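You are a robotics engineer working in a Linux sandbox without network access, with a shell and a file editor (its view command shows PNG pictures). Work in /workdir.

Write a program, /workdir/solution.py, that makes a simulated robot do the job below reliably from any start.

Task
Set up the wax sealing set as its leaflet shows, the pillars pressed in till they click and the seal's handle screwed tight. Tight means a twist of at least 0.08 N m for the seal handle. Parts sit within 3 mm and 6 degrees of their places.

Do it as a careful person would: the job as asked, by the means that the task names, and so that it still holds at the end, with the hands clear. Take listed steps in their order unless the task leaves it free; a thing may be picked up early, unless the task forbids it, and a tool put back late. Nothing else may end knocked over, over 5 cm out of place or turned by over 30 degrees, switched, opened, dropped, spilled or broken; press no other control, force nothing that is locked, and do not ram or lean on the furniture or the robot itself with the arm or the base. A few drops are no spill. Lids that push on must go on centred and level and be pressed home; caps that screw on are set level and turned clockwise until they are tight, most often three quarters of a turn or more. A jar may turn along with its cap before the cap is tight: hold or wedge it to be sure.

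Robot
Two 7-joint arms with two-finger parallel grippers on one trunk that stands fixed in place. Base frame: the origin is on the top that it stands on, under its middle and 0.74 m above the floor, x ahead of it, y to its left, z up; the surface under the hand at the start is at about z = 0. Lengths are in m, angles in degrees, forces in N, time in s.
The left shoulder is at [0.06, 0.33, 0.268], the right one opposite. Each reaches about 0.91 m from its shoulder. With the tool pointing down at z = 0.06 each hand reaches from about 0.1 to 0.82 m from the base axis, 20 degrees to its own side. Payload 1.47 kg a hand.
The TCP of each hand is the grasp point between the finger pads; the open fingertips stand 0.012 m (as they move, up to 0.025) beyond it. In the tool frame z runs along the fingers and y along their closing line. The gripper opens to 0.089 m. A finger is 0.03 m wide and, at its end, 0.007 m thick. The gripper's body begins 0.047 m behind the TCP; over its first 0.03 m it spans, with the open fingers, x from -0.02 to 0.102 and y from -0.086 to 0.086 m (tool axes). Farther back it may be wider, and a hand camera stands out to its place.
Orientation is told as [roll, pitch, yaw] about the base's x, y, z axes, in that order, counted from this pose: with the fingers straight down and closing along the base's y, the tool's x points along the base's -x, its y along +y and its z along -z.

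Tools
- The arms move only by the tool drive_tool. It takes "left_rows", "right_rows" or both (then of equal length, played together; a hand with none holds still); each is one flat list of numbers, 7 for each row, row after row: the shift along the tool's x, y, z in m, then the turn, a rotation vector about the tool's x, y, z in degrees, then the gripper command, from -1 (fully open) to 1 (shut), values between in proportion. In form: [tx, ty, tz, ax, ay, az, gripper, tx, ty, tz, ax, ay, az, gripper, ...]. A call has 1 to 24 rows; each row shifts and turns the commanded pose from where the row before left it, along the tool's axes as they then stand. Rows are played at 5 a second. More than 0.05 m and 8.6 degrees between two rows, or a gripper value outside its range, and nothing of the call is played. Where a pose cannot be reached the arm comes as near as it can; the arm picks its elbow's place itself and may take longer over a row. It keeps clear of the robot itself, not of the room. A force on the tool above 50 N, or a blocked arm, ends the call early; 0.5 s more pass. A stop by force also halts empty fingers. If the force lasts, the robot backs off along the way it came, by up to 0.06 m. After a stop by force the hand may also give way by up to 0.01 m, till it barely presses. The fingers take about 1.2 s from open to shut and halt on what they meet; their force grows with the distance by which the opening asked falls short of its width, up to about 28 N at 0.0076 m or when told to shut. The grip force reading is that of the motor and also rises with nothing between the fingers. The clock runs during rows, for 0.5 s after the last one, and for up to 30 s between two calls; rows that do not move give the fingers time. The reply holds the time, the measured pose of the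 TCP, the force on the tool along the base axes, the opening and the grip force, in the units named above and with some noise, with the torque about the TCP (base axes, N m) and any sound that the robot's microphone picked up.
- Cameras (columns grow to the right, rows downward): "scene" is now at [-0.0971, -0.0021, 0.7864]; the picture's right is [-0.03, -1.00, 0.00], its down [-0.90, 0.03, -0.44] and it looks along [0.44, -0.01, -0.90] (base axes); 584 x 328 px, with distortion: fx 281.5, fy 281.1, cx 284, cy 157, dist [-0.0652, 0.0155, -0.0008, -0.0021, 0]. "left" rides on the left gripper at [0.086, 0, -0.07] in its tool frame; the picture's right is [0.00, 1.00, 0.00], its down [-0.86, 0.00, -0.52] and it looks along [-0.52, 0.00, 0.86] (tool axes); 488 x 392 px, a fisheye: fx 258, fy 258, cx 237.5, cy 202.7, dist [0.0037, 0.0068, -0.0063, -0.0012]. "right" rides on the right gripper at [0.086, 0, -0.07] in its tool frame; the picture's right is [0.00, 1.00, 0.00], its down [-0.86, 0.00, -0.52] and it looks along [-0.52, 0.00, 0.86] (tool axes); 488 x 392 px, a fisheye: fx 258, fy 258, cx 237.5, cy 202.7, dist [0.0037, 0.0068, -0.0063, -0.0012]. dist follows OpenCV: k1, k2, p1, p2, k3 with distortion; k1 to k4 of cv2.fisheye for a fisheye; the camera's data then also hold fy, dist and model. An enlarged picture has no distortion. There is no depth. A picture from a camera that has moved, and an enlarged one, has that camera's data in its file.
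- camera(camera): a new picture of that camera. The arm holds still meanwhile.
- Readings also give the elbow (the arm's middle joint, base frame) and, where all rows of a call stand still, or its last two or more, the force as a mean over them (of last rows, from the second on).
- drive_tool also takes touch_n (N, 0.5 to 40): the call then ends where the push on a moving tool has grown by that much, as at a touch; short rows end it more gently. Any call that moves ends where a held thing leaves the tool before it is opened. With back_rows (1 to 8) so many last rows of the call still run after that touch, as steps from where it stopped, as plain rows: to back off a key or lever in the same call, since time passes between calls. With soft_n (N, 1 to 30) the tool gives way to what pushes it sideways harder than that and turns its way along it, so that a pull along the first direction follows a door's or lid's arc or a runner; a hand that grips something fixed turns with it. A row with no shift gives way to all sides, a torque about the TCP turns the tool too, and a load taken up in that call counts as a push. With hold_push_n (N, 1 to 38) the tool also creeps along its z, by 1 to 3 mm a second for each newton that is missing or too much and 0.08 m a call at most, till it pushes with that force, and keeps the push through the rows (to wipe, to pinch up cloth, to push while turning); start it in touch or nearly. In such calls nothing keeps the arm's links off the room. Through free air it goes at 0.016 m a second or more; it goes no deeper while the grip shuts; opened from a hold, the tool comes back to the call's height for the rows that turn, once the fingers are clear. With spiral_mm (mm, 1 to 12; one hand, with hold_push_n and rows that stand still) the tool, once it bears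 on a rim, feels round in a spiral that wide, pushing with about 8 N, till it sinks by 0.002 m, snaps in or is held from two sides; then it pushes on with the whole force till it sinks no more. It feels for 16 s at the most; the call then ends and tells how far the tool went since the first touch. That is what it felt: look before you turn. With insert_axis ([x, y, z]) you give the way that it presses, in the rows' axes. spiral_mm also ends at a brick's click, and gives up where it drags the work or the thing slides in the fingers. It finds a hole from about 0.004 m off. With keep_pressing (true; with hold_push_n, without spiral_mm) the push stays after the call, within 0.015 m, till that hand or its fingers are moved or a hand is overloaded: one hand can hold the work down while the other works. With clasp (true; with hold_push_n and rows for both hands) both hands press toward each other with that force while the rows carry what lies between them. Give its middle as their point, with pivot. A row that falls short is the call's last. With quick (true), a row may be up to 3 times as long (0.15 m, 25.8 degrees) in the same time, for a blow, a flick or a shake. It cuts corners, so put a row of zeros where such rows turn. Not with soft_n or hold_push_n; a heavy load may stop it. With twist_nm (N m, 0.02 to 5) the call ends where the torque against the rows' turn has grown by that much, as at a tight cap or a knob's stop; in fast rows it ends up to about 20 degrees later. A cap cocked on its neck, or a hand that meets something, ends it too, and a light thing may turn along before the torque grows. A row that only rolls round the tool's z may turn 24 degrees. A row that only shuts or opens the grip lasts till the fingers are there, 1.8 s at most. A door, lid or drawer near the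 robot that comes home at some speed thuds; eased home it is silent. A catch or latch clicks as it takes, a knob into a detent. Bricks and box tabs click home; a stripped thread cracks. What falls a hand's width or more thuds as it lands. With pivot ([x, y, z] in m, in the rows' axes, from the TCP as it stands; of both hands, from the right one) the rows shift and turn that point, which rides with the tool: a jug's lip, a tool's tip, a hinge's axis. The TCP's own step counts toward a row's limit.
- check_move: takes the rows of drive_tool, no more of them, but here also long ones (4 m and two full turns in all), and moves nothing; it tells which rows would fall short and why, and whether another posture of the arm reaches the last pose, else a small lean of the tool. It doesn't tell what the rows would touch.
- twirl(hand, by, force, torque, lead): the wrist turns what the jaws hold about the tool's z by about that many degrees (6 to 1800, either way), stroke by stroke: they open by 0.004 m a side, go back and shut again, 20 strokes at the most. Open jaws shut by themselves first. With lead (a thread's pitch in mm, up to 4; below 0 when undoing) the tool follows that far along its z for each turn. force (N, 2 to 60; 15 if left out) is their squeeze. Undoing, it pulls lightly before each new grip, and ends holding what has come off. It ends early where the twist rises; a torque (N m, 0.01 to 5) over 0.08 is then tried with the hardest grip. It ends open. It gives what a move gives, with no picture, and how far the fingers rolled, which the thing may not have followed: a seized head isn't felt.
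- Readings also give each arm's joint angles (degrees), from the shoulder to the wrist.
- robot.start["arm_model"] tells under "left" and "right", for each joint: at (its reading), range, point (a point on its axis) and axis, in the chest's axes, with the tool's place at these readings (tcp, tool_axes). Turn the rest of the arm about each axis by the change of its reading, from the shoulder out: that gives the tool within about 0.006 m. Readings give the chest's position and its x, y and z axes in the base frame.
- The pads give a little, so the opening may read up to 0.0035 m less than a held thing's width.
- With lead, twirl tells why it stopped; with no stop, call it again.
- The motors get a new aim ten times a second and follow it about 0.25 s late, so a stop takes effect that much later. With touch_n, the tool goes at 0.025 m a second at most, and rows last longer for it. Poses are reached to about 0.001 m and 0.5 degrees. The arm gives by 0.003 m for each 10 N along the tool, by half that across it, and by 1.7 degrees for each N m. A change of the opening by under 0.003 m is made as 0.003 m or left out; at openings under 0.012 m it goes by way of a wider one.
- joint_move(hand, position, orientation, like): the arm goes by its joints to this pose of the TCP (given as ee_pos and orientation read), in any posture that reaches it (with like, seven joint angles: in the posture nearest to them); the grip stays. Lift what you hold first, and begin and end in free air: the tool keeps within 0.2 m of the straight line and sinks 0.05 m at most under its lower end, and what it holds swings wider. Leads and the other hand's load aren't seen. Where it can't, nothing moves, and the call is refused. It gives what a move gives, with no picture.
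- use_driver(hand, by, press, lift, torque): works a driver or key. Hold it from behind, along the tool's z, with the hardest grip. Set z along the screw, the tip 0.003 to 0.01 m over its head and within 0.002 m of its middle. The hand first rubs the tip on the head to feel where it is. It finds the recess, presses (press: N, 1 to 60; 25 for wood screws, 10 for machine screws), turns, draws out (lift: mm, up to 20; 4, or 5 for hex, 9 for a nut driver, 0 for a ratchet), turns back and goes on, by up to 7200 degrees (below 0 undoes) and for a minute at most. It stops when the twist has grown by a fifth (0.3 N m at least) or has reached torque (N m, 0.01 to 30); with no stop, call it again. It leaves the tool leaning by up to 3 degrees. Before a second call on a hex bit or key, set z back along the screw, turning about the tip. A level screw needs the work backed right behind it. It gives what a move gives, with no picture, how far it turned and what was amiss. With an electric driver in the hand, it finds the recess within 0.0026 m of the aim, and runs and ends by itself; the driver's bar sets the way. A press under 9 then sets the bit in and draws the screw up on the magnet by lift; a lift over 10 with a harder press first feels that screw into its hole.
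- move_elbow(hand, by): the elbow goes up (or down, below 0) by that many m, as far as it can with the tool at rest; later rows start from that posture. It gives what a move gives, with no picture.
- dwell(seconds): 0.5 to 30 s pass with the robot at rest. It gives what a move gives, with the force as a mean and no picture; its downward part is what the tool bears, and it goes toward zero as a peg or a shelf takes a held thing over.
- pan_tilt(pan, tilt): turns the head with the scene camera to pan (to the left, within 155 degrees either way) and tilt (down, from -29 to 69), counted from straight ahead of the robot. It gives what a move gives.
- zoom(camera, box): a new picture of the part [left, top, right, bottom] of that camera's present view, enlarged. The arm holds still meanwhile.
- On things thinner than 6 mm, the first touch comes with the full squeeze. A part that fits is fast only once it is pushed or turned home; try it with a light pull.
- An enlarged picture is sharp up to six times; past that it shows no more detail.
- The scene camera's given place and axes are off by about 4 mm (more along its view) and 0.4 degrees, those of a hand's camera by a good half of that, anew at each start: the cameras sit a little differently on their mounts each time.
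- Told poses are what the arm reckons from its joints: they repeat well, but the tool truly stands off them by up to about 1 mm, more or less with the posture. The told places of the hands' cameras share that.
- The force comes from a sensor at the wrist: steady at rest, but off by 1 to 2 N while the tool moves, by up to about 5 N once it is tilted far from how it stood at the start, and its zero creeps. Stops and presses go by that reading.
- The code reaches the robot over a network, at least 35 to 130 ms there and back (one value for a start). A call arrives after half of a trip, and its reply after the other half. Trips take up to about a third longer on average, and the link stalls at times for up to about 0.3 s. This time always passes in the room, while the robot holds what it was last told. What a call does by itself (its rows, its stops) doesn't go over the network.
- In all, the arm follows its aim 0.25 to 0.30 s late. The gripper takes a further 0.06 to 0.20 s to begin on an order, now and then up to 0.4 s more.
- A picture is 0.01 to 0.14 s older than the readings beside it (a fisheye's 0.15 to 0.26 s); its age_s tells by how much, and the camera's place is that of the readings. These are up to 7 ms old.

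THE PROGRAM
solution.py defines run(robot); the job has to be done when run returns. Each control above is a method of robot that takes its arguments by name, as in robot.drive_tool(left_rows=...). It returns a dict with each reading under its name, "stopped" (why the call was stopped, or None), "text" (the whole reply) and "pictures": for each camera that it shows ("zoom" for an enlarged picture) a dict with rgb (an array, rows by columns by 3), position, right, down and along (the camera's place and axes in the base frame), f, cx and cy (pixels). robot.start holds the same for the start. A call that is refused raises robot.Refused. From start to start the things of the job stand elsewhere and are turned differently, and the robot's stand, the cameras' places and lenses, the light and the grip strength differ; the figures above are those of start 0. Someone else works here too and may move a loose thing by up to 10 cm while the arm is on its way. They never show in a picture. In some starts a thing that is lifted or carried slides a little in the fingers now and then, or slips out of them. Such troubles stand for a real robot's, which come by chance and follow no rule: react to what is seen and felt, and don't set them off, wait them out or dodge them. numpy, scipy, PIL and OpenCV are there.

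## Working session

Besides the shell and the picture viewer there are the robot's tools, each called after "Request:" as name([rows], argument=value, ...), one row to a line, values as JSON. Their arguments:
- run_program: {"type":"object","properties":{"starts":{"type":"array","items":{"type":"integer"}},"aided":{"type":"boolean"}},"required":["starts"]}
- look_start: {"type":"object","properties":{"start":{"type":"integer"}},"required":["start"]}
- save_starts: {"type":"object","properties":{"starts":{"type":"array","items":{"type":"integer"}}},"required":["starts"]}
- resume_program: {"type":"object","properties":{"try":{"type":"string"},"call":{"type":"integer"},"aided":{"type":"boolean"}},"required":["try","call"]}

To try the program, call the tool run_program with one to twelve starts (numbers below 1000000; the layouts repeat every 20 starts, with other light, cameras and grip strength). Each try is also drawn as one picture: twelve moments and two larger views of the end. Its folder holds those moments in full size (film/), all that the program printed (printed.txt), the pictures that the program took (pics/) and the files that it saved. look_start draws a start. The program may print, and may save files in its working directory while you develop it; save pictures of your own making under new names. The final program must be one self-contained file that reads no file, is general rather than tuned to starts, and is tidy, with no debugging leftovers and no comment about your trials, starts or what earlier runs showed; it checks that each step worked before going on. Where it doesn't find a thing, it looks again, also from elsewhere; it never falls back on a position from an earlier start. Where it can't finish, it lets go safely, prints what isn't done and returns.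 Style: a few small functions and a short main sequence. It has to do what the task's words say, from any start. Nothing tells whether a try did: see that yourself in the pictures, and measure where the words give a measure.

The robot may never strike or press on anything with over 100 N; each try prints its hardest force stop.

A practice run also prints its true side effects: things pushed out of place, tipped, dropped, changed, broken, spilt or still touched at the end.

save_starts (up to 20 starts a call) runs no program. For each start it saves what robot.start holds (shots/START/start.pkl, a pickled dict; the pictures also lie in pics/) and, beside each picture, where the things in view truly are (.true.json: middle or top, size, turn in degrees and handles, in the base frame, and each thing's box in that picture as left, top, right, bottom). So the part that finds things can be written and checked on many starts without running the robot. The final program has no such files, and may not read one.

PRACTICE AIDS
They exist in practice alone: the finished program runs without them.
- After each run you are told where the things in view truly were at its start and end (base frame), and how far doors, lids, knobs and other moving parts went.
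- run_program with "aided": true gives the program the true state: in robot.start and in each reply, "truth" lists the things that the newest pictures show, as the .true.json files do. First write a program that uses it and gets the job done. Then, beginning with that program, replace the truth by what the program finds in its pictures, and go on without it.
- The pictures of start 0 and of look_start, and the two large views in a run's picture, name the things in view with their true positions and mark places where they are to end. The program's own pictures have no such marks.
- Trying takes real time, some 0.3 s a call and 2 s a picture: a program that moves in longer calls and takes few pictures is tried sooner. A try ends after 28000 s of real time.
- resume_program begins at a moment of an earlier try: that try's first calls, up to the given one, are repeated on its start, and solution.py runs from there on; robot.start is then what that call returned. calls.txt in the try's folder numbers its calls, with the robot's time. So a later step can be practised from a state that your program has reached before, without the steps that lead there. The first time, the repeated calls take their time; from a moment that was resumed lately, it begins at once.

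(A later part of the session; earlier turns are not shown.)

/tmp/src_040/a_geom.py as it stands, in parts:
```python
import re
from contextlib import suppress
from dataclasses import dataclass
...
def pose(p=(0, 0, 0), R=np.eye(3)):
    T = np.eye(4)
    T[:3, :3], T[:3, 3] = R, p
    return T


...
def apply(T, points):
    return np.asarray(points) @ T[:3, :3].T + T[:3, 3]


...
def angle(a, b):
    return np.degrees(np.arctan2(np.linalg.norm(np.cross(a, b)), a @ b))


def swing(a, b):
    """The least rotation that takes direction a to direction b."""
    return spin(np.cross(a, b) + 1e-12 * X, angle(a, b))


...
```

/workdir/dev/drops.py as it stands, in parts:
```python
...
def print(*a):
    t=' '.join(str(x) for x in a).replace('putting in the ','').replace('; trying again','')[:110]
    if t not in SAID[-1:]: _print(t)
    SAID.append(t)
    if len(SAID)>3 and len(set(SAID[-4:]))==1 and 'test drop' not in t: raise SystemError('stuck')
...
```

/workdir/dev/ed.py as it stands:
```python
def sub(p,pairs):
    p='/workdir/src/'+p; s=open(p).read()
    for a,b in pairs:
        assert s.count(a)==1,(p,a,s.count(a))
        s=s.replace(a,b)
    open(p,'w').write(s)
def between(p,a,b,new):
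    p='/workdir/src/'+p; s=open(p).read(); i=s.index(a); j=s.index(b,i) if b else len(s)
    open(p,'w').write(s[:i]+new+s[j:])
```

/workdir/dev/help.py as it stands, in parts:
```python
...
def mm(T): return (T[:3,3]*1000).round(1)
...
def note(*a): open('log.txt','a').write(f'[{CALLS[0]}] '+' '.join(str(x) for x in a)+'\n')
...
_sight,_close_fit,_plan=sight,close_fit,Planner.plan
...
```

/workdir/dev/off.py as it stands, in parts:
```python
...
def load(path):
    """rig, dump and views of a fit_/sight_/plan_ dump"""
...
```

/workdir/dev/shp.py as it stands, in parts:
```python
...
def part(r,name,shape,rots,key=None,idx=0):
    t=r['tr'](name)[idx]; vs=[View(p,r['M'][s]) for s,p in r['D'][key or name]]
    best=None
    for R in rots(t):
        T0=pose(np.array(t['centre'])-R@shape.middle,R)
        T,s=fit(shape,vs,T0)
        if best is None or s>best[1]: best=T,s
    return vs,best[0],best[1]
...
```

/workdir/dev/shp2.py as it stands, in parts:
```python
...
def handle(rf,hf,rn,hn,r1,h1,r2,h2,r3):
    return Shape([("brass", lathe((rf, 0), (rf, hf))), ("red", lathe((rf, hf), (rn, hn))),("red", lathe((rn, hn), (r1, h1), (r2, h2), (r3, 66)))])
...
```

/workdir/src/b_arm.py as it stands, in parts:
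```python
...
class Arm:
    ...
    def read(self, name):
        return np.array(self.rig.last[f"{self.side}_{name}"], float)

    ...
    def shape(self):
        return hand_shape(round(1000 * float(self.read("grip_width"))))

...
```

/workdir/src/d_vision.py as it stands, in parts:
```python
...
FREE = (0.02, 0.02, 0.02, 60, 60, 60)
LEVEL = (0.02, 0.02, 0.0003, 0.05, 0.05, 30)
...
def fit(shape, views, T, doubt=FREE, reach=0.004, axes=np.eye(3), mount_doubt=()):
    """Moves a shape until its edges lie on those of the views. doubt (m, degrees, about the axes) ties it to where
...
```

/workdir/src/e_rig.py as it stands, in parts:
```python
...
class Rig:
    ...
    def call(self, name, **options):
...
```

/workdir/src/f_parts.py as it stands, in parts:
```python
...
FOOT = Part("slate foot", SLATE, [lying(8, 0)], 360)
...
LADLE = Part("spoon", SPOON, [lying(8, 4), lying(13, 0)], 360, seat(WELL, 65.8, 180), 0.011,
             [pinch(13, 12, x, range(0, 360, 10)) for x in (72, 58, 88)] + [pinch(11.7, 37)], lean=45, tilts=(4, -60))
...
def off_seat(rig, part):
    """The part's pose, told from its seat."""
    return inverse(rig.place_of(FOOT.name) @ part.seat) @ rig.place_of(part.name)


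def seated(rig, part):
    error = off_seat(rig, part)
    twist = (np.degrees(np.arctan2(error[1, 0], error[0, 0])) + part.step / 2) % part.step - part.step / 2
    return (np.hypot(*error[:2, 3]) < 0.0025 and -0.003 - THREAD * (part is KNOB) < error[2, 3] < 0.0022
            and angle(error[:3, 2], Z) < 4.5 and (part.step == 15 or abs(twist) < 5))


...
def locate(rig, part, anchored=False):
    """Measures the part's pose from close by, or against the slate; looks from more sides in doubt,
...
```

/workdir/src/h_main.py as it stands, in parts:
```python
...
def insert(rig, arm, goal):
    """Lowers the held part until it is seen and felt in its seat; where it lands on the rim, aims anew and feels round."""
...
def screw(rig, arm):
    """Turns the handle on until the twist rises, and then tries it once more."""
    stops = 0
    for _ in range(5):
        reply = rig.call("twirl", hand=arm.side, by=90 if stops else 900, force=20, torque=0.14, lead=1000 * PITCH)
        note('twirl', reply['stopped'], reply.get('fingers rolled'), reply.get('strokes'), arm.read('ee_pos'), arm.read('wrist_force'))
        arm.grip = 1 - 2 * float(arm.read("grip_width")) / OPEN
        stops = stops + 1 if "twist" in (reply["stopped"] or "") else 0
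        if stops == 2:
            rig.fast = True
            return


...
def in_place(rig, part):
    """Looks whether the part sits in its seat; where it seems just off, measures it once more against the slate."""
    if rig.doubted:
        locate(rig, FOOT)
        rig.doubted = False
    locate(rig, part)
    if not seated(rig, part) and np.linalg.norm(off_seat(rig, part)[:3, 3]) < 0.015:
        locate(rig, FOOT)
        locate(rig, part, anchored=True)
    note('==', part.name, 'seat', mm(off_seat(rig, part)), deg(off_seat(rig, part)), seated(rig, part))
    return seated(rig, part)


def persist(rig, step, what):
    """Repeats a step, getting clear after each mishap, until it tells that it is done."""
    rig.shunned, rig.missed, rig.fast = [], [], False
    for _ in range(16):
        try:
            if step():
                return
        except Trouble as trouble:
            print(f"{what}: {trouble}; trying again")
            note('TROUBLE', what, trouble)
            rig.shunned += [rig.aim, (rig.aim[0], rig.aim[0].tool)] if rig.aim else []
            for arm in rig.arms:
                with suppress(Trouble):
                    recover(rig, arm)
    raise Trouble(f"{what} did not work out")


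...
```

View /tmp/a.png

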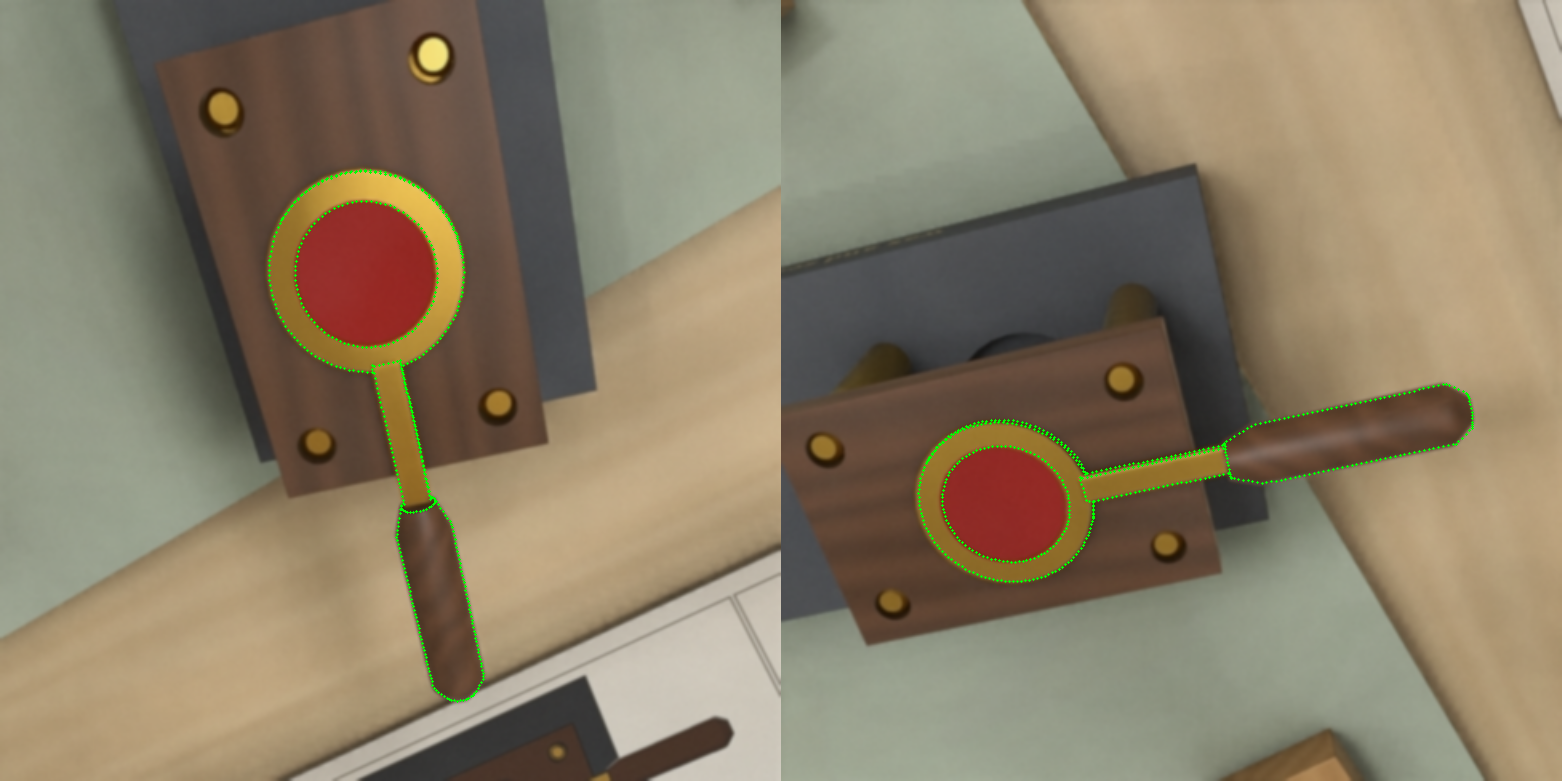

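```bash
cd /workdir && python3 - <<'E'
import sys; sys.path.insert(0,'dev')
from ed import *
between('f_parts.py','    up = np.sign(T[2, 2]) * T[:3, 2]','    return T, score * (max(merit','''    up = np.sign(T[2, 2]) * T[:3, 2]
    tilt = angle(up, Z)
    if tilt < 20:
        middle, R = apply(T, shape.middle), swing(up, Z) @ T[:3, :3]
        level = fit(shape, views, pose(middle - R @ shape.middle, R), FREE[:3] + LEVEL[3:], 0.0015)
        note('level', round(tilt, 1), round(score, 2), round(level[1], 2))
        T, score = level if tilt < 2.5 or level[1] > score - 0.06 * (tilt < 8) else (T, score)
''')
E
dev/build.sh dev/none.py
cat > dev/u12.py <<'E'
import sys; sys.path.insert(0,'/workdir/dev')
from off import *
np.set_printoptions(suppress=True,linewidth=200)
n=bad=0
for f in sys.argv[1:]:
    try: g,D,vs,part=load(f)
    except Exception as e: print(f,'load',e); continue
    T,sc=D['result']
    if sc<0.42 or not (part is LADLE or 8<angle(T[:3,2],Z)<20 or hash(f)%12==0): continue
    T2,s2=S._close_fit(g,part,vs,D['prior']); n+=1
    d=np.linalg.norm(apply(T,part.shape.middle)-apply(T2,part.shape.middle)); a=min(angle(T[:3,2],T2[:3,2]),angle(T[:3,2],-T2[:3,2]))
    if d>0.001 or a>3 or s2<sc-0.08: bad+=1; print(f.split('runs/')[1],part.name,'old',mm(T),round(angle(T[:3,2],Z),1),round(sc,2),'new',mm(T2),round(angle(T2[:3,2],Z),1),round(s2,2),flush=True)
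print(n,'refitted',bad,'differ')
E
(timeout 560 python3 dev/u12.py /workdir/runs/040_*/fit_*.pkl > /tmp/r1.txt 2>&1 &  timeout 560 python3 dev/u12.py /workdir/runs/039_*/fit_*.pkl > /tmp/r2.txt 2>&1; wait); cat /tmp/r1.txt /tmp/r2.txt | cut -c1-200 | head -40
```

```text
27 refitted 0 differ
039_start25/fit_420.pkl spoon old [ 310.5 -162.     9.5] 3.9 0.57 new [ 310.6 -162.     9.5] 3.5 0.77
48 refitted 1 differ
```

```bash
cd /workdir && python3 - <<'E'
import sys; sys.path.insert(0,'dev')
from ed import *
between('h_main.py','    if rig.doubted:\n        locate(rig, FOOT)',"    note('==',",'''    for again in (False, True):
        rig.doubted |= again
        if rig.doubted:
            locate(rig, FOOT)
            rig.doubted = False
        locate(rig, part, anchored=again)
        if seated(rig, part) or np.linalg.norm(off_seat(rig, part)[:3, 3]) > 0.015:
            break
''')
sub('h_main.py',[('''    except Trouble as trouble:
        print(f"Gave up, as {trouble}. Not done:",''','''    except Exception as trouble:
        print(f"Gave up: {trouble}. Not done:",''')])
sub('a_geom.py',[('import re\n','''"""Sets up the wax sealing set in the order of its leaflet: tea light, pillars, stove plate, spoon, die, handle.

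Each thing is found by its colours and measured by fitting its shape to the edges in enlarged pictures.
A part is gripped, turned over on the board if need be, lowered into its seat by sight and touch, fastened,
and looked at again; a step that went wrong is taken anew from what the cameras then show.
"""
import re
''')])
sub('h_main.py',[('''        reply = rig.call("twirl",''','''        reply = rig.call("twirl",''')])
E
cat > dev/final.sh <<'E'
#!/bin/bash
cd /workdir; cat src/[a-h]_*.py | grep -v -E '^\s*(note|say|checkpoint)\(' > ${1:-solution.py}
python3 - ${1:-solution.py} <<'P'
import ast,sys,re,builtins
s=open(sys.argv[1]).read(); t=ast.parse(s)
names=[n for n in ast.walk(t) if isinstance(n,ast.Name)]
stored={n.id for n in names if isinstance(n.ctx,ast.Store)}|{n.name for n in ast.walk(t) if isinstance(n,(ast.FunctionDef,ast.ClassDef))}|{a.arg for n in ast.walk(t) if isinstance(n,ast.arguments) for a in n.args+n.kwonlyargs+[x for x in (n.vararg,n.kwarg) if x]}|{(a.asname or a.name) for n in ast.walk(t) if isinstance(n,(ast.Import,ast.ImportFrom)) for a in n.names}|{n.name for n in ast.walk(t) if isinstance(n,ast.ExceptHandler) and n.name}
loaded={n.id for n in names if isinstance(n.ctx,ast.Load)}; attrs={n.attr for n in ast.walk(t) if isinstance(n,ast.Attribute) and isinstance(n.ctx,ast.Load)}
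print('undefined',loaded-stored-set(dir(builtins))); print('unused',stored-loaded-attrs)
print('unused attrs',{n.attr for n in ast.walk(t) if isinstance(n,ast.Attribute) and isinstance(n.ctx,ast.Store)}-attrs)
for f in ast.walk(t):
    if isinstance(f,ast.FunctionDef):
        st={n.id for n in ast.walk(f) if isinstance(n,ast.Name) and isinstance(n.ctx,ast.Store)}|{a.arg for a in f.args.args}; ld={n.id for n in ast.walk(f) if isinstance(n,ast.Name) and isinstance(n.ctx,ast.Load)}
        if st-ld-{'_','self'}: print(f.name,st-ld-{'_'})
print(len(s.splitlines()),'lines; longest',max(map(len,s.splitlines())),'over 125:',sum(len(l)>125 for l in s.splitlines()))
P
E
chmod +x dev/final.sh; dev/final.sh /tmp/final.py; dev/build.sh dev/none.py; rm -rf /tmp/src_046; cp -r src /tmp/src_046; df -h /workdir | tail -1; du -sh runs
```

```text
undefined set()
unused {'__init__', 'run', '_'}
unused attrs set()
allowed {'turns'}
near {'turns'}
1382 lines; longest 149 over 125: 13
/dev/vda        252G   11G   72G  13% /
8.5G	runs
```

Request:
run_program(starts=[40,41,42,43,44,45,46,47,48,49])

```text
start 40: the program ran to its end; ended at 1025 s after 533 calls; force stops 0; side effects: none; picture: runs/046_start40/film.png
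truly, at the start (base frame, m): slate foot middle [0.27, 0.006, 0.018], turned -92.0 degrees; tea light middle [0.174, -0.065, 0.016], turned 78.0 degrees; stove plate middle [0.257, 0.241, 0.02], turned -92.0 degrees; melting spoon middle [0.394, -0.027, 0.015], turned 100.0 degrees; seal die middle [0.198, -0.214, 0.02], turned -129.0 degrees; brass pillar middle [0.357, 0.274, 0.046], turned -92.0 degrees; brass pillar middle [0.356, 0.229, 0.046], turned -92.0 degrees; brass pillar middle [0.355, 0.184, 0.046], turned -92.0 degrees; brass pillar middle [0.354, 0.139, 0.046], turned -92.0 degrees; seal handle middle [0.212, -0.288, 0.019], turned 165.0 degrees; sealing leaflet middle [0.558, 0.049, 0.133], turned -89.0 degrees; painting cloth middle [0.311, 0.507, 0.02], its own corners [[0.293, 0.504, 0.001], [0.252, 0.426, 0.007], [0.356, 0.477, 0.001], [0.405, 0.613, 0.018]], 29% lying open; sealing project board middle [0.29, 0.006, 0.012], turned -92.0 degrees; address label middle [0.287, 0.732, 0.075], turned -90.0 degrees; label feeder middle [0.325, 0.732, 0.038], turned -90.0 degrees
truly, at the end (base frame, m): slate foot middle [0.269, 0.006, 0.018], turned -93.0 degrees; tea light middle [0.271, 0.04, 0.031], turned 167.0 degrees; stove plate middle [0.271, 0.04, 0.08], turned -93.0 degrees; melting spoon middle [0.274, 0.079, 0.083], turned 87.0 degrees; seal die middle [0.265, -0.052, 0.036], turned 88.0 degrees; brass pillar middle [0.288, 0.007, 0.052], turned -98.0 degrees; brass pillar middle [0.253, 0.073, 0.052], turned -5.0 degrees; brass pillar middle [0.291, 0.071, 0.052], turned -6.0 degrees; brass pillar middle [0.25, 0.009, 0.052], turned 87.0 degrees; seal handle middle [0.265, -0.052, 0.071], turned -98.0 degrees; painting cloth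 middle [0.311, 0.507, 0.02], its own corners [[0.293, 0.504, 0.001], [0.252, 0.426, 0.007], [0.356, 0.477, 0.001], [0.405, 0.613, 0.018]], 29% lying open
The set stands as its leaflet shows.

start 41: the program ran to its end; ended at 1262 s after 663 calls; force stops 0; side effects: none; picture: runs/046_start41/film.png
truly, at the start (base frame, m): slate foot middle [0.312, -0.04, 0.018], turned 83.0 degrees; tea light middle [0.207, -0.002, 0.016], turned -116.0 degrees; stove plate middle [0.206, 0.187, 0.02], turned -89.0 degrees; melting spoon middle [0.312, -0.246, 0.023], turned -89.0 degrees; seal die middle [0.164, -0.288, 0.02], turned -121.0 degrees; brass pillar middle [0.305, 0.224, 0.046], turned -89.0 degrees; brass pillar middle [0.306, 0.179, 0.046], turned -89.0 degrees; brass pillar middle [0.306, 0.134, 0.046], turned -89.0 degrees; brass pillar middle [0.307, 0.089, 0.046], turned -89.0 degrees; seal handle middle [0.271, -0.364, 0.015], turned -32.0 degrees; sealing leaflet middle [0.513, 0.015, 0.133], turned -88.0 degrees; sealing project board middle [0.249, -0.047, 0.012], turned -89.0 degrees; painting cloth middle [0.261, 0.457, 0.02], its own corners [[0.243, 0.454, 0.001], [0.202, 0.376, 0.007], [0.306, 0.427, 0.001], [0.356, 0.563, 0.018]], 29% lying open
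truly, at the end (base frame, m): slate foot middle [0.312, -0.04, 0.018], turned 83.0 degrees; tea light middle [0.309, -0.073, 0.031], turned -34.0 degrees; stove plate middle [0.307, -0.074, 0.08], turned -97.0 degrees; melting spoon middle [0.302, -0.112, 0.083], turned -97.0 degrees; seal die middle [0.319, 0.018, 0.036], turned -96.0 degrees; brass pillar middle [0.331, -0.044, 0.052], turned 25.0 degrees; brass pillar middle [0.323, -0.108, 0.052], turned -81.0 degrees; brass pillar middle [0.285, -0.103, 0.052], turned -115.0 degrees; brass pillar middle [0.293, -0.039, 0.052], turned -81.0 degrees; seal handle middle [0.319, 0.018, 0.071], turned -108.0 degrees; painting cloth middle [0.261, 0.457, 0.02], its own corners [[0.243, 0.454, 0.001], [0.202, 0.376, 0.007], [0.306, 0.427, 0.001], [0.356, 0.563, 0.018]], 29% lying open
putting in the pillar 4: the left hand was stopped: stopped in row 4 (left hand): the held thing left the tool; the commanded pose is now the measured one; trying again
The set stands as its leaflet shows.

start 42: the program ran to its end; ended at 1004 s after 560 calls; force stops 0; side effects: none; picture: runs/046_start42/film.png
truly, at the start (base frame, m): slate foot middle [0.303, 0.017, 0.018], turned 141.0 degrees; tea light middle [0.162, -0.035, 0.013], turned -47.0 degrees; stove plate middle [0.254, 0.26, 0.02], turned -90.0 degrees; melting spoon middle [0.338, -0.187, 0.015], turned -46.0 degrees; seal die middle [0.312, -0.301, 0.015], turned -153.0 degrees; brass pillar middle [0.354, 0.296, 0.046], turned -90.0 degrees; brass pillar middle [0.354, 0.251, 0.046], turned -90.0 degrees; brass pillar middle [0.354, 0.206, 0.046], turned -90.0 degrees; brass pillar middle [0.354, 0.161, 0.046], turned -90.0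 degrees; seal handle middle [0.219, -0.201, 0.019], turned -29.0 degrees; sealing leaflet middle [0.534, 0.008, 0.133], turned -92.0 degrees; sealing project board middle [0.294, 0.026, 0.012], turned -90.0 degrees; painting cloth middle [0.311, 0.507, 0.02], its own corners [[0.293, 0.504, 0.001], [0.252, 0.426, 0.007], [0.356, 0.477, 0.001], [0.406, 0.613, 0.018]], 29% lying open
truly, at the end (base frame, m): slate foot middle [0.303, 0.017, 0.018], turned 141.0 degrees; tea light middle [0.329, -0.005, 0.031], turned -135.0 degrees; stove plate middle [0.33, -0.004, 0.08], turned 141.0 degrees; melting spoon middle [0.36, -0.03, 0.083], turned -40.0 degrees; seal die middle [0.258, 0.054, 0.036], turned -129.0 degrees; brass pillar middle [0.342, -0.04, 0.052], turned -79.0 degrees; brass pillar middle [0.366, -0.01, 0.052], turned -92.0 degrees; brass pillar middle [0.317, 0.03, 0.052], turned -79.0 degrees; brass pillar middle [0.293, 0.001, 0.052], turned -84.0 degrees; seal handle middle [0.258, 0.054, 0.071], turned -32.0 degrees; painting cloth middle [0.311, 0.507, 0.02], its own corners [[0.293, 0.504, 0.001], [0.252, 0.426, 0.007], [0.356, 0.477, 0.001], [0.406, 0.613, 0.018]], 29% lying open
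The set stands as its leaflet shows.

start 43: the program ran to its end; ended at 1546 s after 818 calls; force stops 0; side effects: none; picture: runs/046_start43/film.png
truly, at the start (base frame, m): slate foot middle [0.271, -0.022, 0.018], turned -92.0 degrees; tea light middle [0.274, 0.302, 0.012], turned -178.0 degrees; stove plate middle [0.204, 0.21, 0.02], turned -90.0 degrees; melting spoon middle [0.336, -0.219, 0.015], turned 72.0 degrees; seal die middle [0.133, -0.134, 0.02], turned -143.0 degrees; brass pillar middle [0.304, 0.246, 0.046], turned -90.0 degrees; brass pillar middle [0.304, 0.201, 0.046], turned -90.0 degrees; brass pillar middle [0.304, 0.156, 0.046], turned -90.0 degrees; brass pillar middle [0.304, 0.111, 0.046], turned -90.0 degrees; seal handle middle [0.202, -0.16, 0.019], turned 124.0 degrees; sealing leaflet middle [0.503, -0.109, 0.133], turned -87.0 degrees; sealing project board middle [0.244, -0.024, 0.012], turned -90.0 degrees; painting cloth middle [0.261, 0.457, 0.02], its own corners [[0.243, 0.454, 0.001], [0.202, 0.376, 0.007], [0.306, 0.427, 0.001], [0.356, 0.563, 0.018]], 29% lying open
truly, at the end (base frame, m): slate foot middle [0.271, -0.022, 0.018], turned -92.0 degrees; tea light middle [0.272, 0.012, 0.031], turned 84.0 degrees; stove plate middle [0.272, 0.012, 0.08], turned -92.0 degrees; melting spoon middle [0.274, 0.052, 0.083], turned 88.0 degrees; seal die middle [0.269, -0.08, 0.036], turned -180.0 degrees; brass pillar middle [0.292, 0.043, 0.052], turned -97.0 degrees; brass pillar middle [0.252, -0.02, 0.052], turned 168.0 degrees; brass pillar middle [0.254, 0.044, 0.052], turned -94.0 degrees; brass pillar middle [0.29, -0.021, 0.052], turned -55.0 degrees; seal handle middle [0.269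, -0.08, 0.071], turned 157.0 degrees; painting cloth middle [0.261, 0.457, 0.02], its own corners [[0.243, 0.454, 0.001], [0.202, 0.376, 0.007], [0.306, 0.429, 0.001], [0.356, 0.563, 0.018]], 29% lying open; sealing leaflet middle [0.503, -0.109, 0.133], turned -87.0 degrees
putting in the tea light: the tea light is no longer where it was; trying again
putting in the pillar 3: the left hand was stopped: stopped in row 4 (left hand): the held thing left the tool; the commanded pose is now the measured one; trying again
putting in the pillar 3: pillar 3 does not click with this end down; trying again
putting in the pillar 3: the right hand was stopped: stopped in row 14 (right hand): the arm was blocked (forearm on something outside); the commanded pose is now the measured one; trying again
The set stands as its leaflet shows.

start 44: the program ran to its end; ended at 1047 s after 572 calls; force stops 0; side effects: none; picture: runs/046_start44/film.png
truly, at the start (base frame, m): slate foot middle [0.288, 0.031, 0.018], turned -77.0 degrees; tea light middle [0.398, 0.253, 0.016], turned -165.0 degrees; stove plate middle [0.254, 0.26, 0.02], turned -90.0 degrees; melting spoon middle [0.392, -0.172, 0.015], turned 95.0 degrees; seal die middle [0.219, -0.227, 0.02], turned 114.0 degrees; brass pillar middle [0.354, 0.296, 0.046], turned -90.0 degrees; brass pillar middle [0.354, 0.251, 0.046], turned -90.0 degrees; brass pillar middle [0.354, 0.206, 0.046], turned -90.0 degrees; brass pillar middle [0.354, 0.161, 0.046], turned -90.0 degrees; seal handle middle [0.166, -0.06, 0.015], turned -120.0 degrees; address label middle [0.287, 0.732, 0.075], turned -90.0 degrees; label feeder middle [0.325, 0.732, 0.038], turned -90.0 degrees; sealing leaflet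 middle [0.539, -0.058, 0.133], turned -93.0 degrees; painting cloth middle [0.311, 0.507, 0.02], its own corners [[0.293, 0.504, 0.001], [0.252, 0.426, 0.007], [0.356, 0.477, 0.001], [0.406, 0.613, 0.018]], 29% lying open; teal tape gun middle [0.258, 0.871, 0.029], turned 2.0 degrees; sealing project board middle [0.294, 0.026, 0.012], turned -90.0 degrees
truly, at the end (base frame, m): slate foot middle [0.288, 0.031, 0.018], turned -77.0 degrees; tea light middle [0.28, 0.065, 0.031], turned -4.0 degrees; stove plate middle [0.28, 0.065, 0.08], turned 103.0 degrees; melting spoon middle [0.271, 0.103, 0.083], turned 103.0 degrees; seal die middle [0.302, -0.025, 0.036], turned 14.0 degrees; brass pillar middle [0.306, 0.037, 0.052], turned -94.0 degrees; brass pillar middle [0.269, 0.029, 0.052], turned -84.0 degrees; brass pillar middle [0.291, 0.1, 0.052], turned -177.0 degrees; brass pillar middle [0.254, 0.091, 0.052], turned -94.0 degrees; seal handle middle [0.302, -0.025, 0.071], turned 70.0 degrees; painting cloth middle [0.311, 0.507, 0.02], its own corners [[0.293, 0.504, 0.001], [0.252, 0.426, 0.007], [0.356, 0.477, 0.001], [0.406, 0.613, 0.018]], 29% lying open
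The set stands as its leaflet shows.

start 45: the program ran to its end; ended at 1391 s after 729 calls; force stops 0; side effects: none; picture: runs/046_start45/film.png
truly, at the start (base frame, m): slate foot middle [0.288, 0.094, 0.018], turned -9.0 degrees; tea light middle [0.234, 0.197, 0.016], turned -85.0 degrees; stove plate middle [0.254, 0.31, 0.02], turned -90.0 degrees; melting spoon middle [0.374, -0.134, 0.015], turned 170.0 degrees; seal die middle [0.204, -0.096, 0.02], turned -9.0 degrees; brass pillar middle [0.354, 0.346, 0.046], turned -90.0 degrees; brass pillar middle [0.354, 0.301, 0.046], turned -90.0 degrees; brass pillar middle [0.354, 0.256, 0.046], turned -90.0 degrees; brass pillar middle [0.354, 0.211, 0.046], turned -90.0 degrees; seal handle middle [0.18, -0.041, 0.019], turned -89.0 degrees; sealing leaflet middle [0.548, 0.063, 0.133], turned -90.0 degrees; painting cloth middle [0.311, 0.557, 0.02], its own corners [[0.293, 0.554, 0.001], [0.252, 0.476, 0.007], [0.356, 0.527, 0.001], [0.406, 0.663, 0.018]], 29% lying open; sealing project board middle [0.294, 0.076, 0.012], turned -90.0 degrees; address label middle [0.287, 0.782, 0.075], turned -90.0 degrees; label feeder middle [0.325, 0.782, 0.038], turned -90.0 degrees
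truly, at the end (base frame, m): slate foot middle [0.288, 0.094, 0.018], turned -9.0 degrees; tea light middle [0.255, 0.099, 0.031], turned -167.0 degrees; stove plate middle [0.254, 0.1, 0.08], turned 171.0 degrees; melting spoon middle [0.216, 0.106, 0.083], turned 171.0 degrees; seal die middle [0.346, 0.085, 0.036], turned 82.0 degrees; brass pillar middle [0.289, 0.113, 0.052], turned -146.0 degrees; brass pillar middle [0.283, 0.075, 0.052], turned -119.0 degrees; brass pillar middle [0.226, 0.123, 0.052], turned 179.0 degrees; brass pillar middle [0.22, 0.086, 0.052], turned -90.0 degrees; seal handle middle [0.346, 0.085, 0.071], turned 84.0 degrees; painting cloth middle [0.311, 0.557, 0.02], its own corners [[0.293, 0.554, 0.001], [0.252, 0.476, 0.007], [0.356, 0.527, 0.001], [0.406, 0.663, 0.018]], 29% lying open
putting in the pillar 3: the left hand was stopped: stopped in row 7 (left hand): the held thing left the tool; the commanded pose is now the measured one; trying again
putting in the pillar 3: pillar 3 does not click with this end down; trying again
putting in the pillar 3: joint_move was refused: it found no way there; nothing moved; trying again
putting in the pillar 4: the left hand was stopped: stopped in row 14 (left hand): the held thing left the tool; the commanded pose is now the measured one; trying again
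The set stands as its leaflet shows.

start 46: the program ran to its end; ended at 2980 s after 1457 calls; force stops 0; side effects: none; picture: runs/046_start46/film.png
truly, at the start (base frame, m): slate foot middle [0.272, -0.008, 0.018], turned 90.0 degrees; tea light middle [0.244, 0.158, 0.016], turned -90.0 degrees; stove plate middle [0.243, 0.252, 0.02], turned -90.0 degrees; melting spoon middle [0.352, -0.182, 0.026], turned -161.0 degrees; seal die middle [0.33, -0.286, 0.02], turned 57.0 degrees; brass pillar middle [0.343, 0.289, 0.046], turned -90.0 degrees; brass pillar middle [0.343, 0.244, 0.046], turned -90.0 degrees; brass pillar middle [0.343, 0.199, 0.046], turned -90.0 degrees; brass pillar middle [0.344, 0.154, 0.046], turned -90.0 degrees; seal handle middle [0.2, -0.207, 0.019], turned 177.0 degrees; sealing leaflet middle [0.548, -0.042, 0.133], turned -94.0 degrees; sealing project board middle [0.284, 0.018, 0.012], turned -90.0 degrees
truly, at the end (base frame, m): slate foot middle [0.267, -0.012, 0.018], turned 89.0 degrees; tea light middle [0.266, -0.047, 0.031], turned 170.0 degrees; stove plate middle [0.218, -0.024, 0.03], turned 89.0 degrees; melting spoon middle [0.358, -0.042, 0.015], turned 45.0 degrees; seal die middle [0.268, 0.046, 0.036], turned -1.0 degrees; brass pillar middle [0.286, -0.014, 0.052], turned -86.0 degrees; brass pillar middle [0.285, -0.078, 0.052], turned -97.0 degrees; brass pillar middle [0.247, -0.078, 0.052], turned -90.0 degrees; brass pillar middle [0.248, -0.014, 0.052], turned 91.0 degrees; seal handle middle [0.268, 0.046, 0.071], turned 98.0 degrees; painting cloth middle [0.311, 0.507, 0.02], its own corners [[0.293, 0.504, 0.001], [0.252, 0.426, 0.007], [0.356, 0.477, 0.001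], [0.405, 0.613, 0.018]], 29% lying open
putting in the stove plate: the right hand fell short of [ 0.274 -0.044  0.102]; trying again
putting in the stove plate: the right hand fell short of [ 0.27  -0.04   0.106]; trying again
putting in the stove plate: the stove plate does not go in; trying again
putting in the stove plate: the stove plate is no longer where it was; trying again
putting in the stove plate: joint_move was refused: it found no way there; nothing moved; trying again
putting in the spoon: the stove plate is no longer where it was; trying again
putting in the spoon: the stove plate is no longer where it was; trying again
putting in the spoon: the stove plate is no longer where it was; trying again
putting in the spoon: the stove plate is no longer where it was; trying again
putting in the spoon: the stove plate is no longer where it was; trying again
putting in the spoon: the stove plate is no longer where it was; trying again
putting in the spoon: the stove plate is no longer where it was; trying again
putting in the spoon: the right hand was stopped: stopped in row 5 (right hand): the held thing left the tool; the commanded pose is now the measured one; trying again
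putting in the spoon: the stove plate is no longer where it was; trying again
putting in the spoon: the stove plate is no longer where it was; trying again
putting in the spoon: the stove plate is no longer where it was; trying again
putting in the spoon: the stove plate is no longer where it was; trying again
putting in the spoon: the stove plate is no longer where it was; trying again
putting in the spoon: the stove plate is no longer where it was; trying again
putting in the spoon: the stove plate is no longer where it was; trying again
putting in the spoon: the fingers missed the spoon; trying again
Gave up: putting in the spoon did not work out. Not done: spoon

start 47: the program ran to its end; ended at 924 s after 514 calls; force stops 0; side effects: none; picture: runs/046_start47/film.png
truly, at the start (base frame, m): slate foot middle [0.359, -0.031, 0.018], turned 76.0 degrees; tea light middle [0.35, 0.285, 0.014], turned -93.0 degrees; stove plate middle [0.25, 0.201, 0.02], turned -89.0 degrees; melting spoon middle [0.359, -0.231, 0.023], turned -89.0 degrees; seal die middle [0.205, -0.322, 0.02], turned -153.0 degrees; brass pillar middle [0.349, 0.239, 0.046], turned -89.0 degrees; brass pillar middle [0.35, 0.194, 0.046], turned -89.0 degrees; brass pillar middle [0.351, 0.149, 0.046], turned -89.0 degrees; brass pillar middle [0.352, 0.104, 0.046], turned -89.0 degrees; seal handle middle [0.317, -0.346, 0.017], turned -47.0 degrees; sealing leaflet middle [0.537, 0.021, 0.133], turned -91.0 degrees; sealing project board middle [0.295, -0.032, 0.012], turned -89.0 degrees; painting cloth middle [0.311, 0.457, 0.02], its own corners [[0.293, 0.454, 0.001], [0.252, 0.376, 0.007], [0.356, 0.427, 0.001], [0.406, 0.563, 0.018]], 29% lying open
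truly, at the end (base frame, m): slate foot middle [0.359, -0.031, 0.018], turned 76.0 degrees; tea light middle [0.35, -0.064, 0.031], turned 179.0 degrees; stove plate middle [0.351, -0.064, 0.08], turned -104.0 degrees; melting spoon middle [0.341, -0.102, 0.083], turned -104.0 degrees; seal die middle [0.373, 0.025, 0.036], turned -102.0 degrees; brass pillar middle [0.377, -0.037, 0.052], turned -91.0 degrees; brass pillar middle [0.324, -0.09, 0.052], turned -171.0 degrees; brass pillar middle [0.361, -0.1, 0.052], turned -91.0 degrees; brass pillar middle [0.34, -0.028, 0.052], turned -81.0 degrees; seal handle middle [0.373, 0.025, 0.071], turned -113.0 degrees; painting cloth middle [0.311, 0.457, 0.02], its own corners [[0.293, 0.454, 0.001], [0.252, 0.376, 0.007], [0.356, 0.427, 0.001], [0.406, 0.563, 0.018]], 29% lying open
The set stands as its leaflet shows.

start 48: the program ran to its end; ended at 973 s after 510 calls; force stops 0; side effects: none; picture: runs/046_start48/film.png
truly, at the start (base frame, m): slate foot middle [0.324, -0.024, 0.018], turned -90.0 degrees; tea light middle [0.312, 0.298, 0.013], turned -151.0 degrees; stove plate middle [0.304, 0.21, 0.02], turned -90.0 degrees; melting spoon middle [0.404, -0.224, 0.023], turned -90.0 degrees; seal die middle [0.211, -0.11, 0.016], turned -119.0 degrees; brass pillar middle [0.404, 0.246, 0.046], turned -90.0 degrees; brass pillar middle [0.404, 0.201, 0.046], turned -90.0 degrees; brass pillar middle [0.404, 0.156, 0.046], turned -90.0 degrees; brass pillar middle [0.404, 0.111, 0.046], turned -90.0 degrees; seal handle middle [0.289, -0.412, 0.011], turned -124.0 degrees; painting cloth middle [0.361, 0.457, 0.02], its own corners [[0.343, 0.454, 0.001], [0.302,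 0.376, 0.007], [0.406, 0.427, 0.001], [0.455, 0.563, 0.018]], 29% lying open; sealing leaflet middle [0.591, -0.049, 0.133], turned -90.0 degrees; sealing project board middle [0.344, -0.024, 0.012], turned -90.0 degrees
truly, at the end (base frame, m): slate foot middle [0.324, -0.024, 0.018], turned -90.0 degrees; tea light middle [0.324, 0.01, 0.031], turned 119.0 degrees; stove plate middle [0.324, 0.01, 0.08], turned -90.0 degrees; melting spoon middle [0.325, 0.049, 0.083], turned 90.0 degrees; seal die middle [0.324, -0.082, 0.036], turned -90.0 degrees; brass pillar middle [0.305, -0.022, 0.052], turned -85.0 degrees; brass pillar middle [0.343, 0.042, 0.052], turned -91.0 degrees; brass pillar middle [0.305, 0.042, 0.052], turned 87.0 degrees; brass pillar middle [0.343, -0.022, 0.052], turned 96.0 degrees; seal handle middle [0.324, -0.082, 0.071], turned -45.0 degrees; painting cloth middle [0.361, 0.457, 0.02], its own corners [[0.343, 0.454, 0.001], [0.302, 0.376, 0.007], [0.406, 0.427, 0.001], [0.455, 0.563, 0.018]], 29% lying open
The set stands as its leaflet shows.

start 49: the program ran to its end; ended at 1823 s after 954 calls; force stops 0; side effects: none; picture: runs/046_start49/film.png
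truly, at the start (base frame, m): slate foot middle [0.297, -0.146, 0.018], turned 67.0 degrees; tea light middle [0.108, -0.172, 0.012], turned 127.0 degrees; stove plate middle [0.204, 0.11, 0.02], turned -90.0 degrees; melting spoon middle [0.372, -0.319, 0.009], turned -93.0 degrees; seal die middle [0.202, -0.318, 0.02], turned 99.0 degrees; brass pillar middle [0.304, 0.146, 0.046], turned -90.0 degrees; brass pillar middle [0.304, 0.101, 0.046], turned -90.0 degrees; brass pillar middle [0.304, 0.056, 0.046], turned -90.0 degrees; brass pillar middle [0.304, 0.011, 0.046], turned -90.0 degrees; seal handle middle [0.236, -0.476, 0.011], turned 141.0 degrees; sealing leaflet middle [0.519, -0.089, 0.133], turned -91.0 degrees; sealing project board middle [0.244, -0.124, 0.012], turned -90.0 degrees; painting cloth middle [0.261, 0.357, 0.02], its own corners [[0.243, 0.354, 0.001], [0.202, 0.276, 0.007], [0.306, 0.327, 0.001], [0.355, 0.463, 0.018]], 29% lying open
truly, at the end (base frame, m): slate foot middle [0.294, -0.146, 0.018], turned 67.0 degrees; tea light middle [0.28, -0.178, 0.031], turned -167.0 degrees; stove plate middle [0.281, -0.178, 0.08], turned -113.0 degrees; melting spoon middle [0.266, -0.215, 0.083], turned -113.0 degrees; seal die middle [0.316, -0.093, 0.036], turned 68.0 degrees; brass pillar middle [0.251, -0.2, 0.052], turned -89.0 degrees; brass pillar middle [0.275, -0.141, 0.052], turned -169.0 degrees; brass pillar middle [0.286, -0.215, 0.052], turned -80.0 degrees; brass pillar middle [0.31, -0.156, 0.052], turned -106.0 degrees; seal handle middle [0.316, -0.093, 0.071], turned 120.0 degrees; painting cloth middle [0.261, 0.357, 0.02], its own corners [[0.243, 0.354, 0.001], [0.202, 0.276, 0.007], [0.306, 0.327, 0.001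], [0.355, 0.463, 0.018]], 29% lying open; address label middle [0.237, 0.582, 0.075], turned -90.0 degrees; label feeder middle [0.275, 0.582, 0.038], turned -90.0 degrees; sealing leaflet middle [0.523, -0.089, 0.133], turned -91.0 degrees
putting in the pillar 3: pillar 3 does not click with this end down; trying again
putting in the pillar 3: the fingers missed the pillar 3; trying again
putting in the pillar 3: the fingers missed the pillar 3; trying again
putting in the pillar 4: the left hand was stopped: stopped in row 7 (left hand): the held thing left the tool; the commanded pose is now the measured one; trying again
putting in the pillar 4: the fingers missed the pillar 4; trying again
The set stands as its leaflet shows.
```

```bash
cd /workdir; grep -n "CHECKPOINT" runs/046_start46/log.txt | cut -c1-80; awk '/CHECKPOINT stove plate/{f=1} f{print} /CHECKPOINT spoon/{c++} c&&n++>14{exit}' runs/046_start46/log.txt | grep -v "level" | sed 's/  */ /g; s/\[ /[/g; s/ \]/]/g; s/putting in the //' | cut -c1-170
```

```text
5:[42] CHECKPOINT tea light 75.5 cpu 15
20:[85] CHECKPOINT pillar 1 145.1 cpu 24
40:[143] CHECKPOINT pillar 2 226.6 cpu 32
60:[202] CHECKPOINT pillar 3 308.3 cpu 42
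80:[268] CHECKPOINT pillar 4 398.4 cpu 51
97:[327] CHECKPOINT tea light 486.3 cpu 59
101:[332] CHECKPOINT stove plate 493.4 cpu 61
198:[640] CHECKPOINT spoon 1103.0 cpu 131
213:[680] CHECKPOINT die 1175.8 cpu 147
229:[735] CHECKPOINT handle 1265.4 cpu 158
259:[820] CHECKPOINT stove plate 1540.8 cpu 197
263:[824] CHECKPOINT spoon 1562.6 cpu 201
[332] CHECKPOINT stove plate 493.4 cpu 61
[340] fit stove plate [243.3 252. 17.1] 0.0 0.71
[340] == stove plate seat [294.2 26.9 -59.4] [1.000e-01 0.000e+00 1.798e+02] False
[340] plan right True [-0.1 0. 15.8] [0. 7.5 0.] 0.056 0.018 [272.3 -42.1 76.2]
[344] last look [0.4 -0. -0.] 0.74 1.0
[348] gripped 525.3 z [0.2431, 0.2518, 0.0328] w 0.056 F [-0.3, -0.2, -0.2] M [0.0, -0.06, 0.0] 
[357] sight [0.1 -0.3 -0.1] [-0.5 0.6 -0.8] [0.2 0.2 0.2] 3 0.72 0.96
[357] error [-0. -0.6 18.4]
[360] touch [0.6 0.4 5.1] [-0.7 -0.5 -0.3]
[364] sight [-0.1 -0.2 0.] [-0.1 -0.1 0.3] [0.1 -0. -0.1] 3 0.72 0.96
[364] error [0.5 0.4 5.3]
[367] touch [0.4 0.7 5.9] [-0.1 0. -0.6]
[368] spiral [-1.1 -1.3 0.5] None
[372] sight [-2.6 -0. 0.7] [-0.1 0.9 1.4] [-0. -0.9 0.6] 3 0.53 0.93
[372] error [-1.8 0.9 0.9]
[374] TROUBLE stove plate the right hand fell short of [0.274 -0.044 0.102]
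[391] fit stove plate [242.7 250.1 16.2] 0.0 0.81
[391] == stove plate seat [292.3 27.5 -60.2] [-0. 0. -0.1] False
[391] plan right True [0.6 -0. 18.9] [-11.8 0. 179.6] 0.056 0.018 [272.3 -42.1 76.2]
[394] last look [-0.5 -0.4 0.] 0.84 1.0
[398] gripped 624.3 z [0.2424, 0.2502, 0.0352] w 0.056 F [-0.3, -0.6, 0.1] M [0.08, -0.02, 0.0] 
[407] sight [4.6 2. 1.1] [0.7 -0. 0.3] [0.1 0.2 0.2] 3 0.67 1.0
[407] error [2. 4.8 19.1]
[410] touch [0.7 -0. 3.8] [-0.4 0. -0.2]
[414] sight [4.6 1.7 1.2] [0.2 0.2 -1.3] [0. -4.2 -0.] 3 0.73 1.0
[414] error [0.2 0. 2.4]
[417] touch [-0.2 0.4 5.1] [-0.4 0.4 -0.4]
[418] spiral [-1. -2.3 -1.1] None
[422] sight [-0.3 2.4 0.2] [-1.3 -0.2 -0.1] [0.3 0.9 -0.2] 3 0.43 0.96
[422] error [-0.1 -8.3 -0.5]
[424] TROUBLE stove plate the right hand fell short of [0.27 -0.04 0.106]
[426] STOP drive_tool stopped in row 10 (right hand): the held thing left the tool; the commanded pose is now the measured one
[443] fit stove plate [259.2 209.3 14.] 6.2 0.27
[449] fit stove plate [246.5 195. 13.3] 6.8 0.66
[463] fit stove plate [246.3 194.6 12.9] 6.7 0.84
[463] == stove plate seat [236.8 24.3 -63.4] [10.4 -0.2 -179.4] False
[463] plan left True [-2.1 0. 20.7] [0. 0. 180.] 0.056 0.018 [272.3 -42.1 76.2]
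[470] last look [-0.5 0. -0.1] 0.85 1.0
[473] gripped 777.7 z [0.247, 0.1946, 0.0335] w 0.056 F [-0.2, -0.6, -0.2] M [0.09, -0.05, 0.01] 
[483] sight [0.8 -4.4 0.2] [0.6 -0.1 -0.1] [-0.3 -0.3 -0.4] 3 0.4 0.93
[483] error [4.4 -0.9 18.6]
[486] touch [0.2 -0. 7.] [-0.5 -0.2 0.3]
[490] sight [-2.5 -4.2 0.] [-0.2 0.1 -0.2] [-0. 0.1 -0.1] 3 0.52 0.91
[490] error [0.1 3.5 7.]
[493] touch [0.1 -0.5 5.5] [-0.6 -0.4 -0.6]
[494] STOP drive_tool stopped in row 5 (left hand): it sank and bears again, or is held from two sides; the commanded pose is now the measured one
[494] spiral [-2.9 -0.9 -0.3] stopped in row 5 (left hand): it sank and bears again, or is held from
[498] sight [-3.1 0.8 -1.] [-0.7 0.2 -0.6] [0.4 0.7 0.6] 3 0.54 0.93
[498] error [-8. 0.5 0.1]
[501] touch [1.6 -0.1 7.3] [-0.3 0.1 -0.1]
[502] spiral [-4.2 -5.4 6.2] None
[506] sight [1. 0.2 0.1] [-0.4 -0. 1.1] [-0.3 0.3 -0.2] 3 0.4 0.94
[506] error [-3.7 -9.2 6.2]
[509] touch [-0.2 0. 6.2] [-0.1 -0.3 -0.5]
[510] spiral [-0.5 -4. 5.7] None
[514] sight [-0.5 -5.9 -0.1] [0.8 -0.5 0.9] [-0.2 -0.3 0.] 3 0.37 0.85
[514] error [5.3 -3.3 6.9]
[517] touch [0.1 -0.4 6.9] [-0.2 -0.2 -0.2]
[518] STOP drive_tool stopped in row 5 (left hand): it sank and bears again, or is held from two sides; the commanded pose is now the measured one
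[518] spiral [-0.1 -4.2 -0.5] stopped in row 5 (left hand): it sank and bears again, or is held from
[518] TROUBLE stove plate the stove plate does not go in
[538] fit stove plate [246.1 194.4 12.8] 6.5 0.85
[538] == stove plate seat [236.6 24.6 -63.6] [1.010e+01 -1.000e-01 -1.793e+02] False
[538] plan left True [-2.1 0. 20.7] [0. 0. 180.] 0.056 0.018 [272.3 -42.1 76.2]
[545] last look [0.2 0.1 0.] 0.03 1.0
[545] TROUBLE stove plate the stove plate is no longer where it was
[555] fit stove plate [218. 160.2 8.8] 0.0 0.29
[557] TROUBLE stove plate joint_move was refused: it found no way there; nothing moved
[565] fit stove plate [232.2 147.3 7.9] 0.0 0.29
[572] fit stove plate [218.9 133.1 8.3] 0.0 0.74
[589] fit stove plate [218.5 132.9 8.4] 0.0 0.84
[589] == stove plate seat [175.3 52.5 -68.3] [-0. 0. 2.] False
[589] plan left True [0. 0. 22.7] [0. 0. 0.] 0.056 0.018 [272.3 -42.1 76.2]
[597] last look [0.6 -0. 0.] 0.89 1.0
[601] gripped 1032.0 z [0.219, 0.1331, 0.0304] w 0.056 F [-0.6, -0.5, 1.3] M [0.19, 0.08, 0.03] 
[613] sight [4.5 5.2 0.3] [0.3 0.2 -2.] [-0. -0. -0.] 3 0.57 1.0
[613] error [5.3 4.5 16.2]
[616] touch [-0.1 -0.5 0.2] [-0.2 -0.4 0.4]
[620] sight [4.2 4.9 0.9] [-0.3 -0.1 0.3] [-0.2 0.2 -0.1] 3 0.52 0.96
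[620] error [-0.2 -0.2 -0.1]
[628] fit stove plate [266.9 -47.2 76.3] 0.0 0.79
[635] fit slate foot [267.1 -12.6 8.7] 0.0 0.9
[640] fit stove plate [266.9 -47. 76.1] 0.0 0.75
[640] == stove plate seat [-0.4 -0.2 -0.2] [0. 0. 0.1] True
[640] CHECKPOINT spoon 1103.0 cpu 131
[646] fit spoon [388. -169.8 8.9] 10.5 0.83
[646] == spoon seat [121.7 122.7 -64.4] [-9. -6.6 -70.3] False
[646] plan right True [74.8 0. 27.8] [0. 15. 0.] 0.012 0.018 [266.7 -46.6 73.9]
[649] last look [0. 0.3 0.] 0.87 1.0
[652] gripped 1136.3 z [0.3229, -0.1939, 0.0498] w 0.0124 F [0.0, -0.1, 0.3] M [0.0, 0.04, 0.01] 
[662] sight [1. -0.6 0.7] [1.1 -0.3 0.4] [-0.1 -0.1 0.1] 3 0.84 1.0
[662] error [-0.6 -0.3 23.]
[665] touch [0.5 -0. 0.3] [-0.1 0.3 -0.2]
[669] sight [-0.2 -0. 2.5] [-0.8 -0.4 2.1] [-0.1 0.3 0.2] 3 0.76 1.0
[669] error [0.9 0.2 0.3]
[680] fit spoon [267.8 -46.8 73.4] 0.0 0.88
[680] == spoon seat [0.1 1.1 -0.4] [-0. -0. -0.2] True
[680] CHECKPOINT die 1175.8 cpu 147
```

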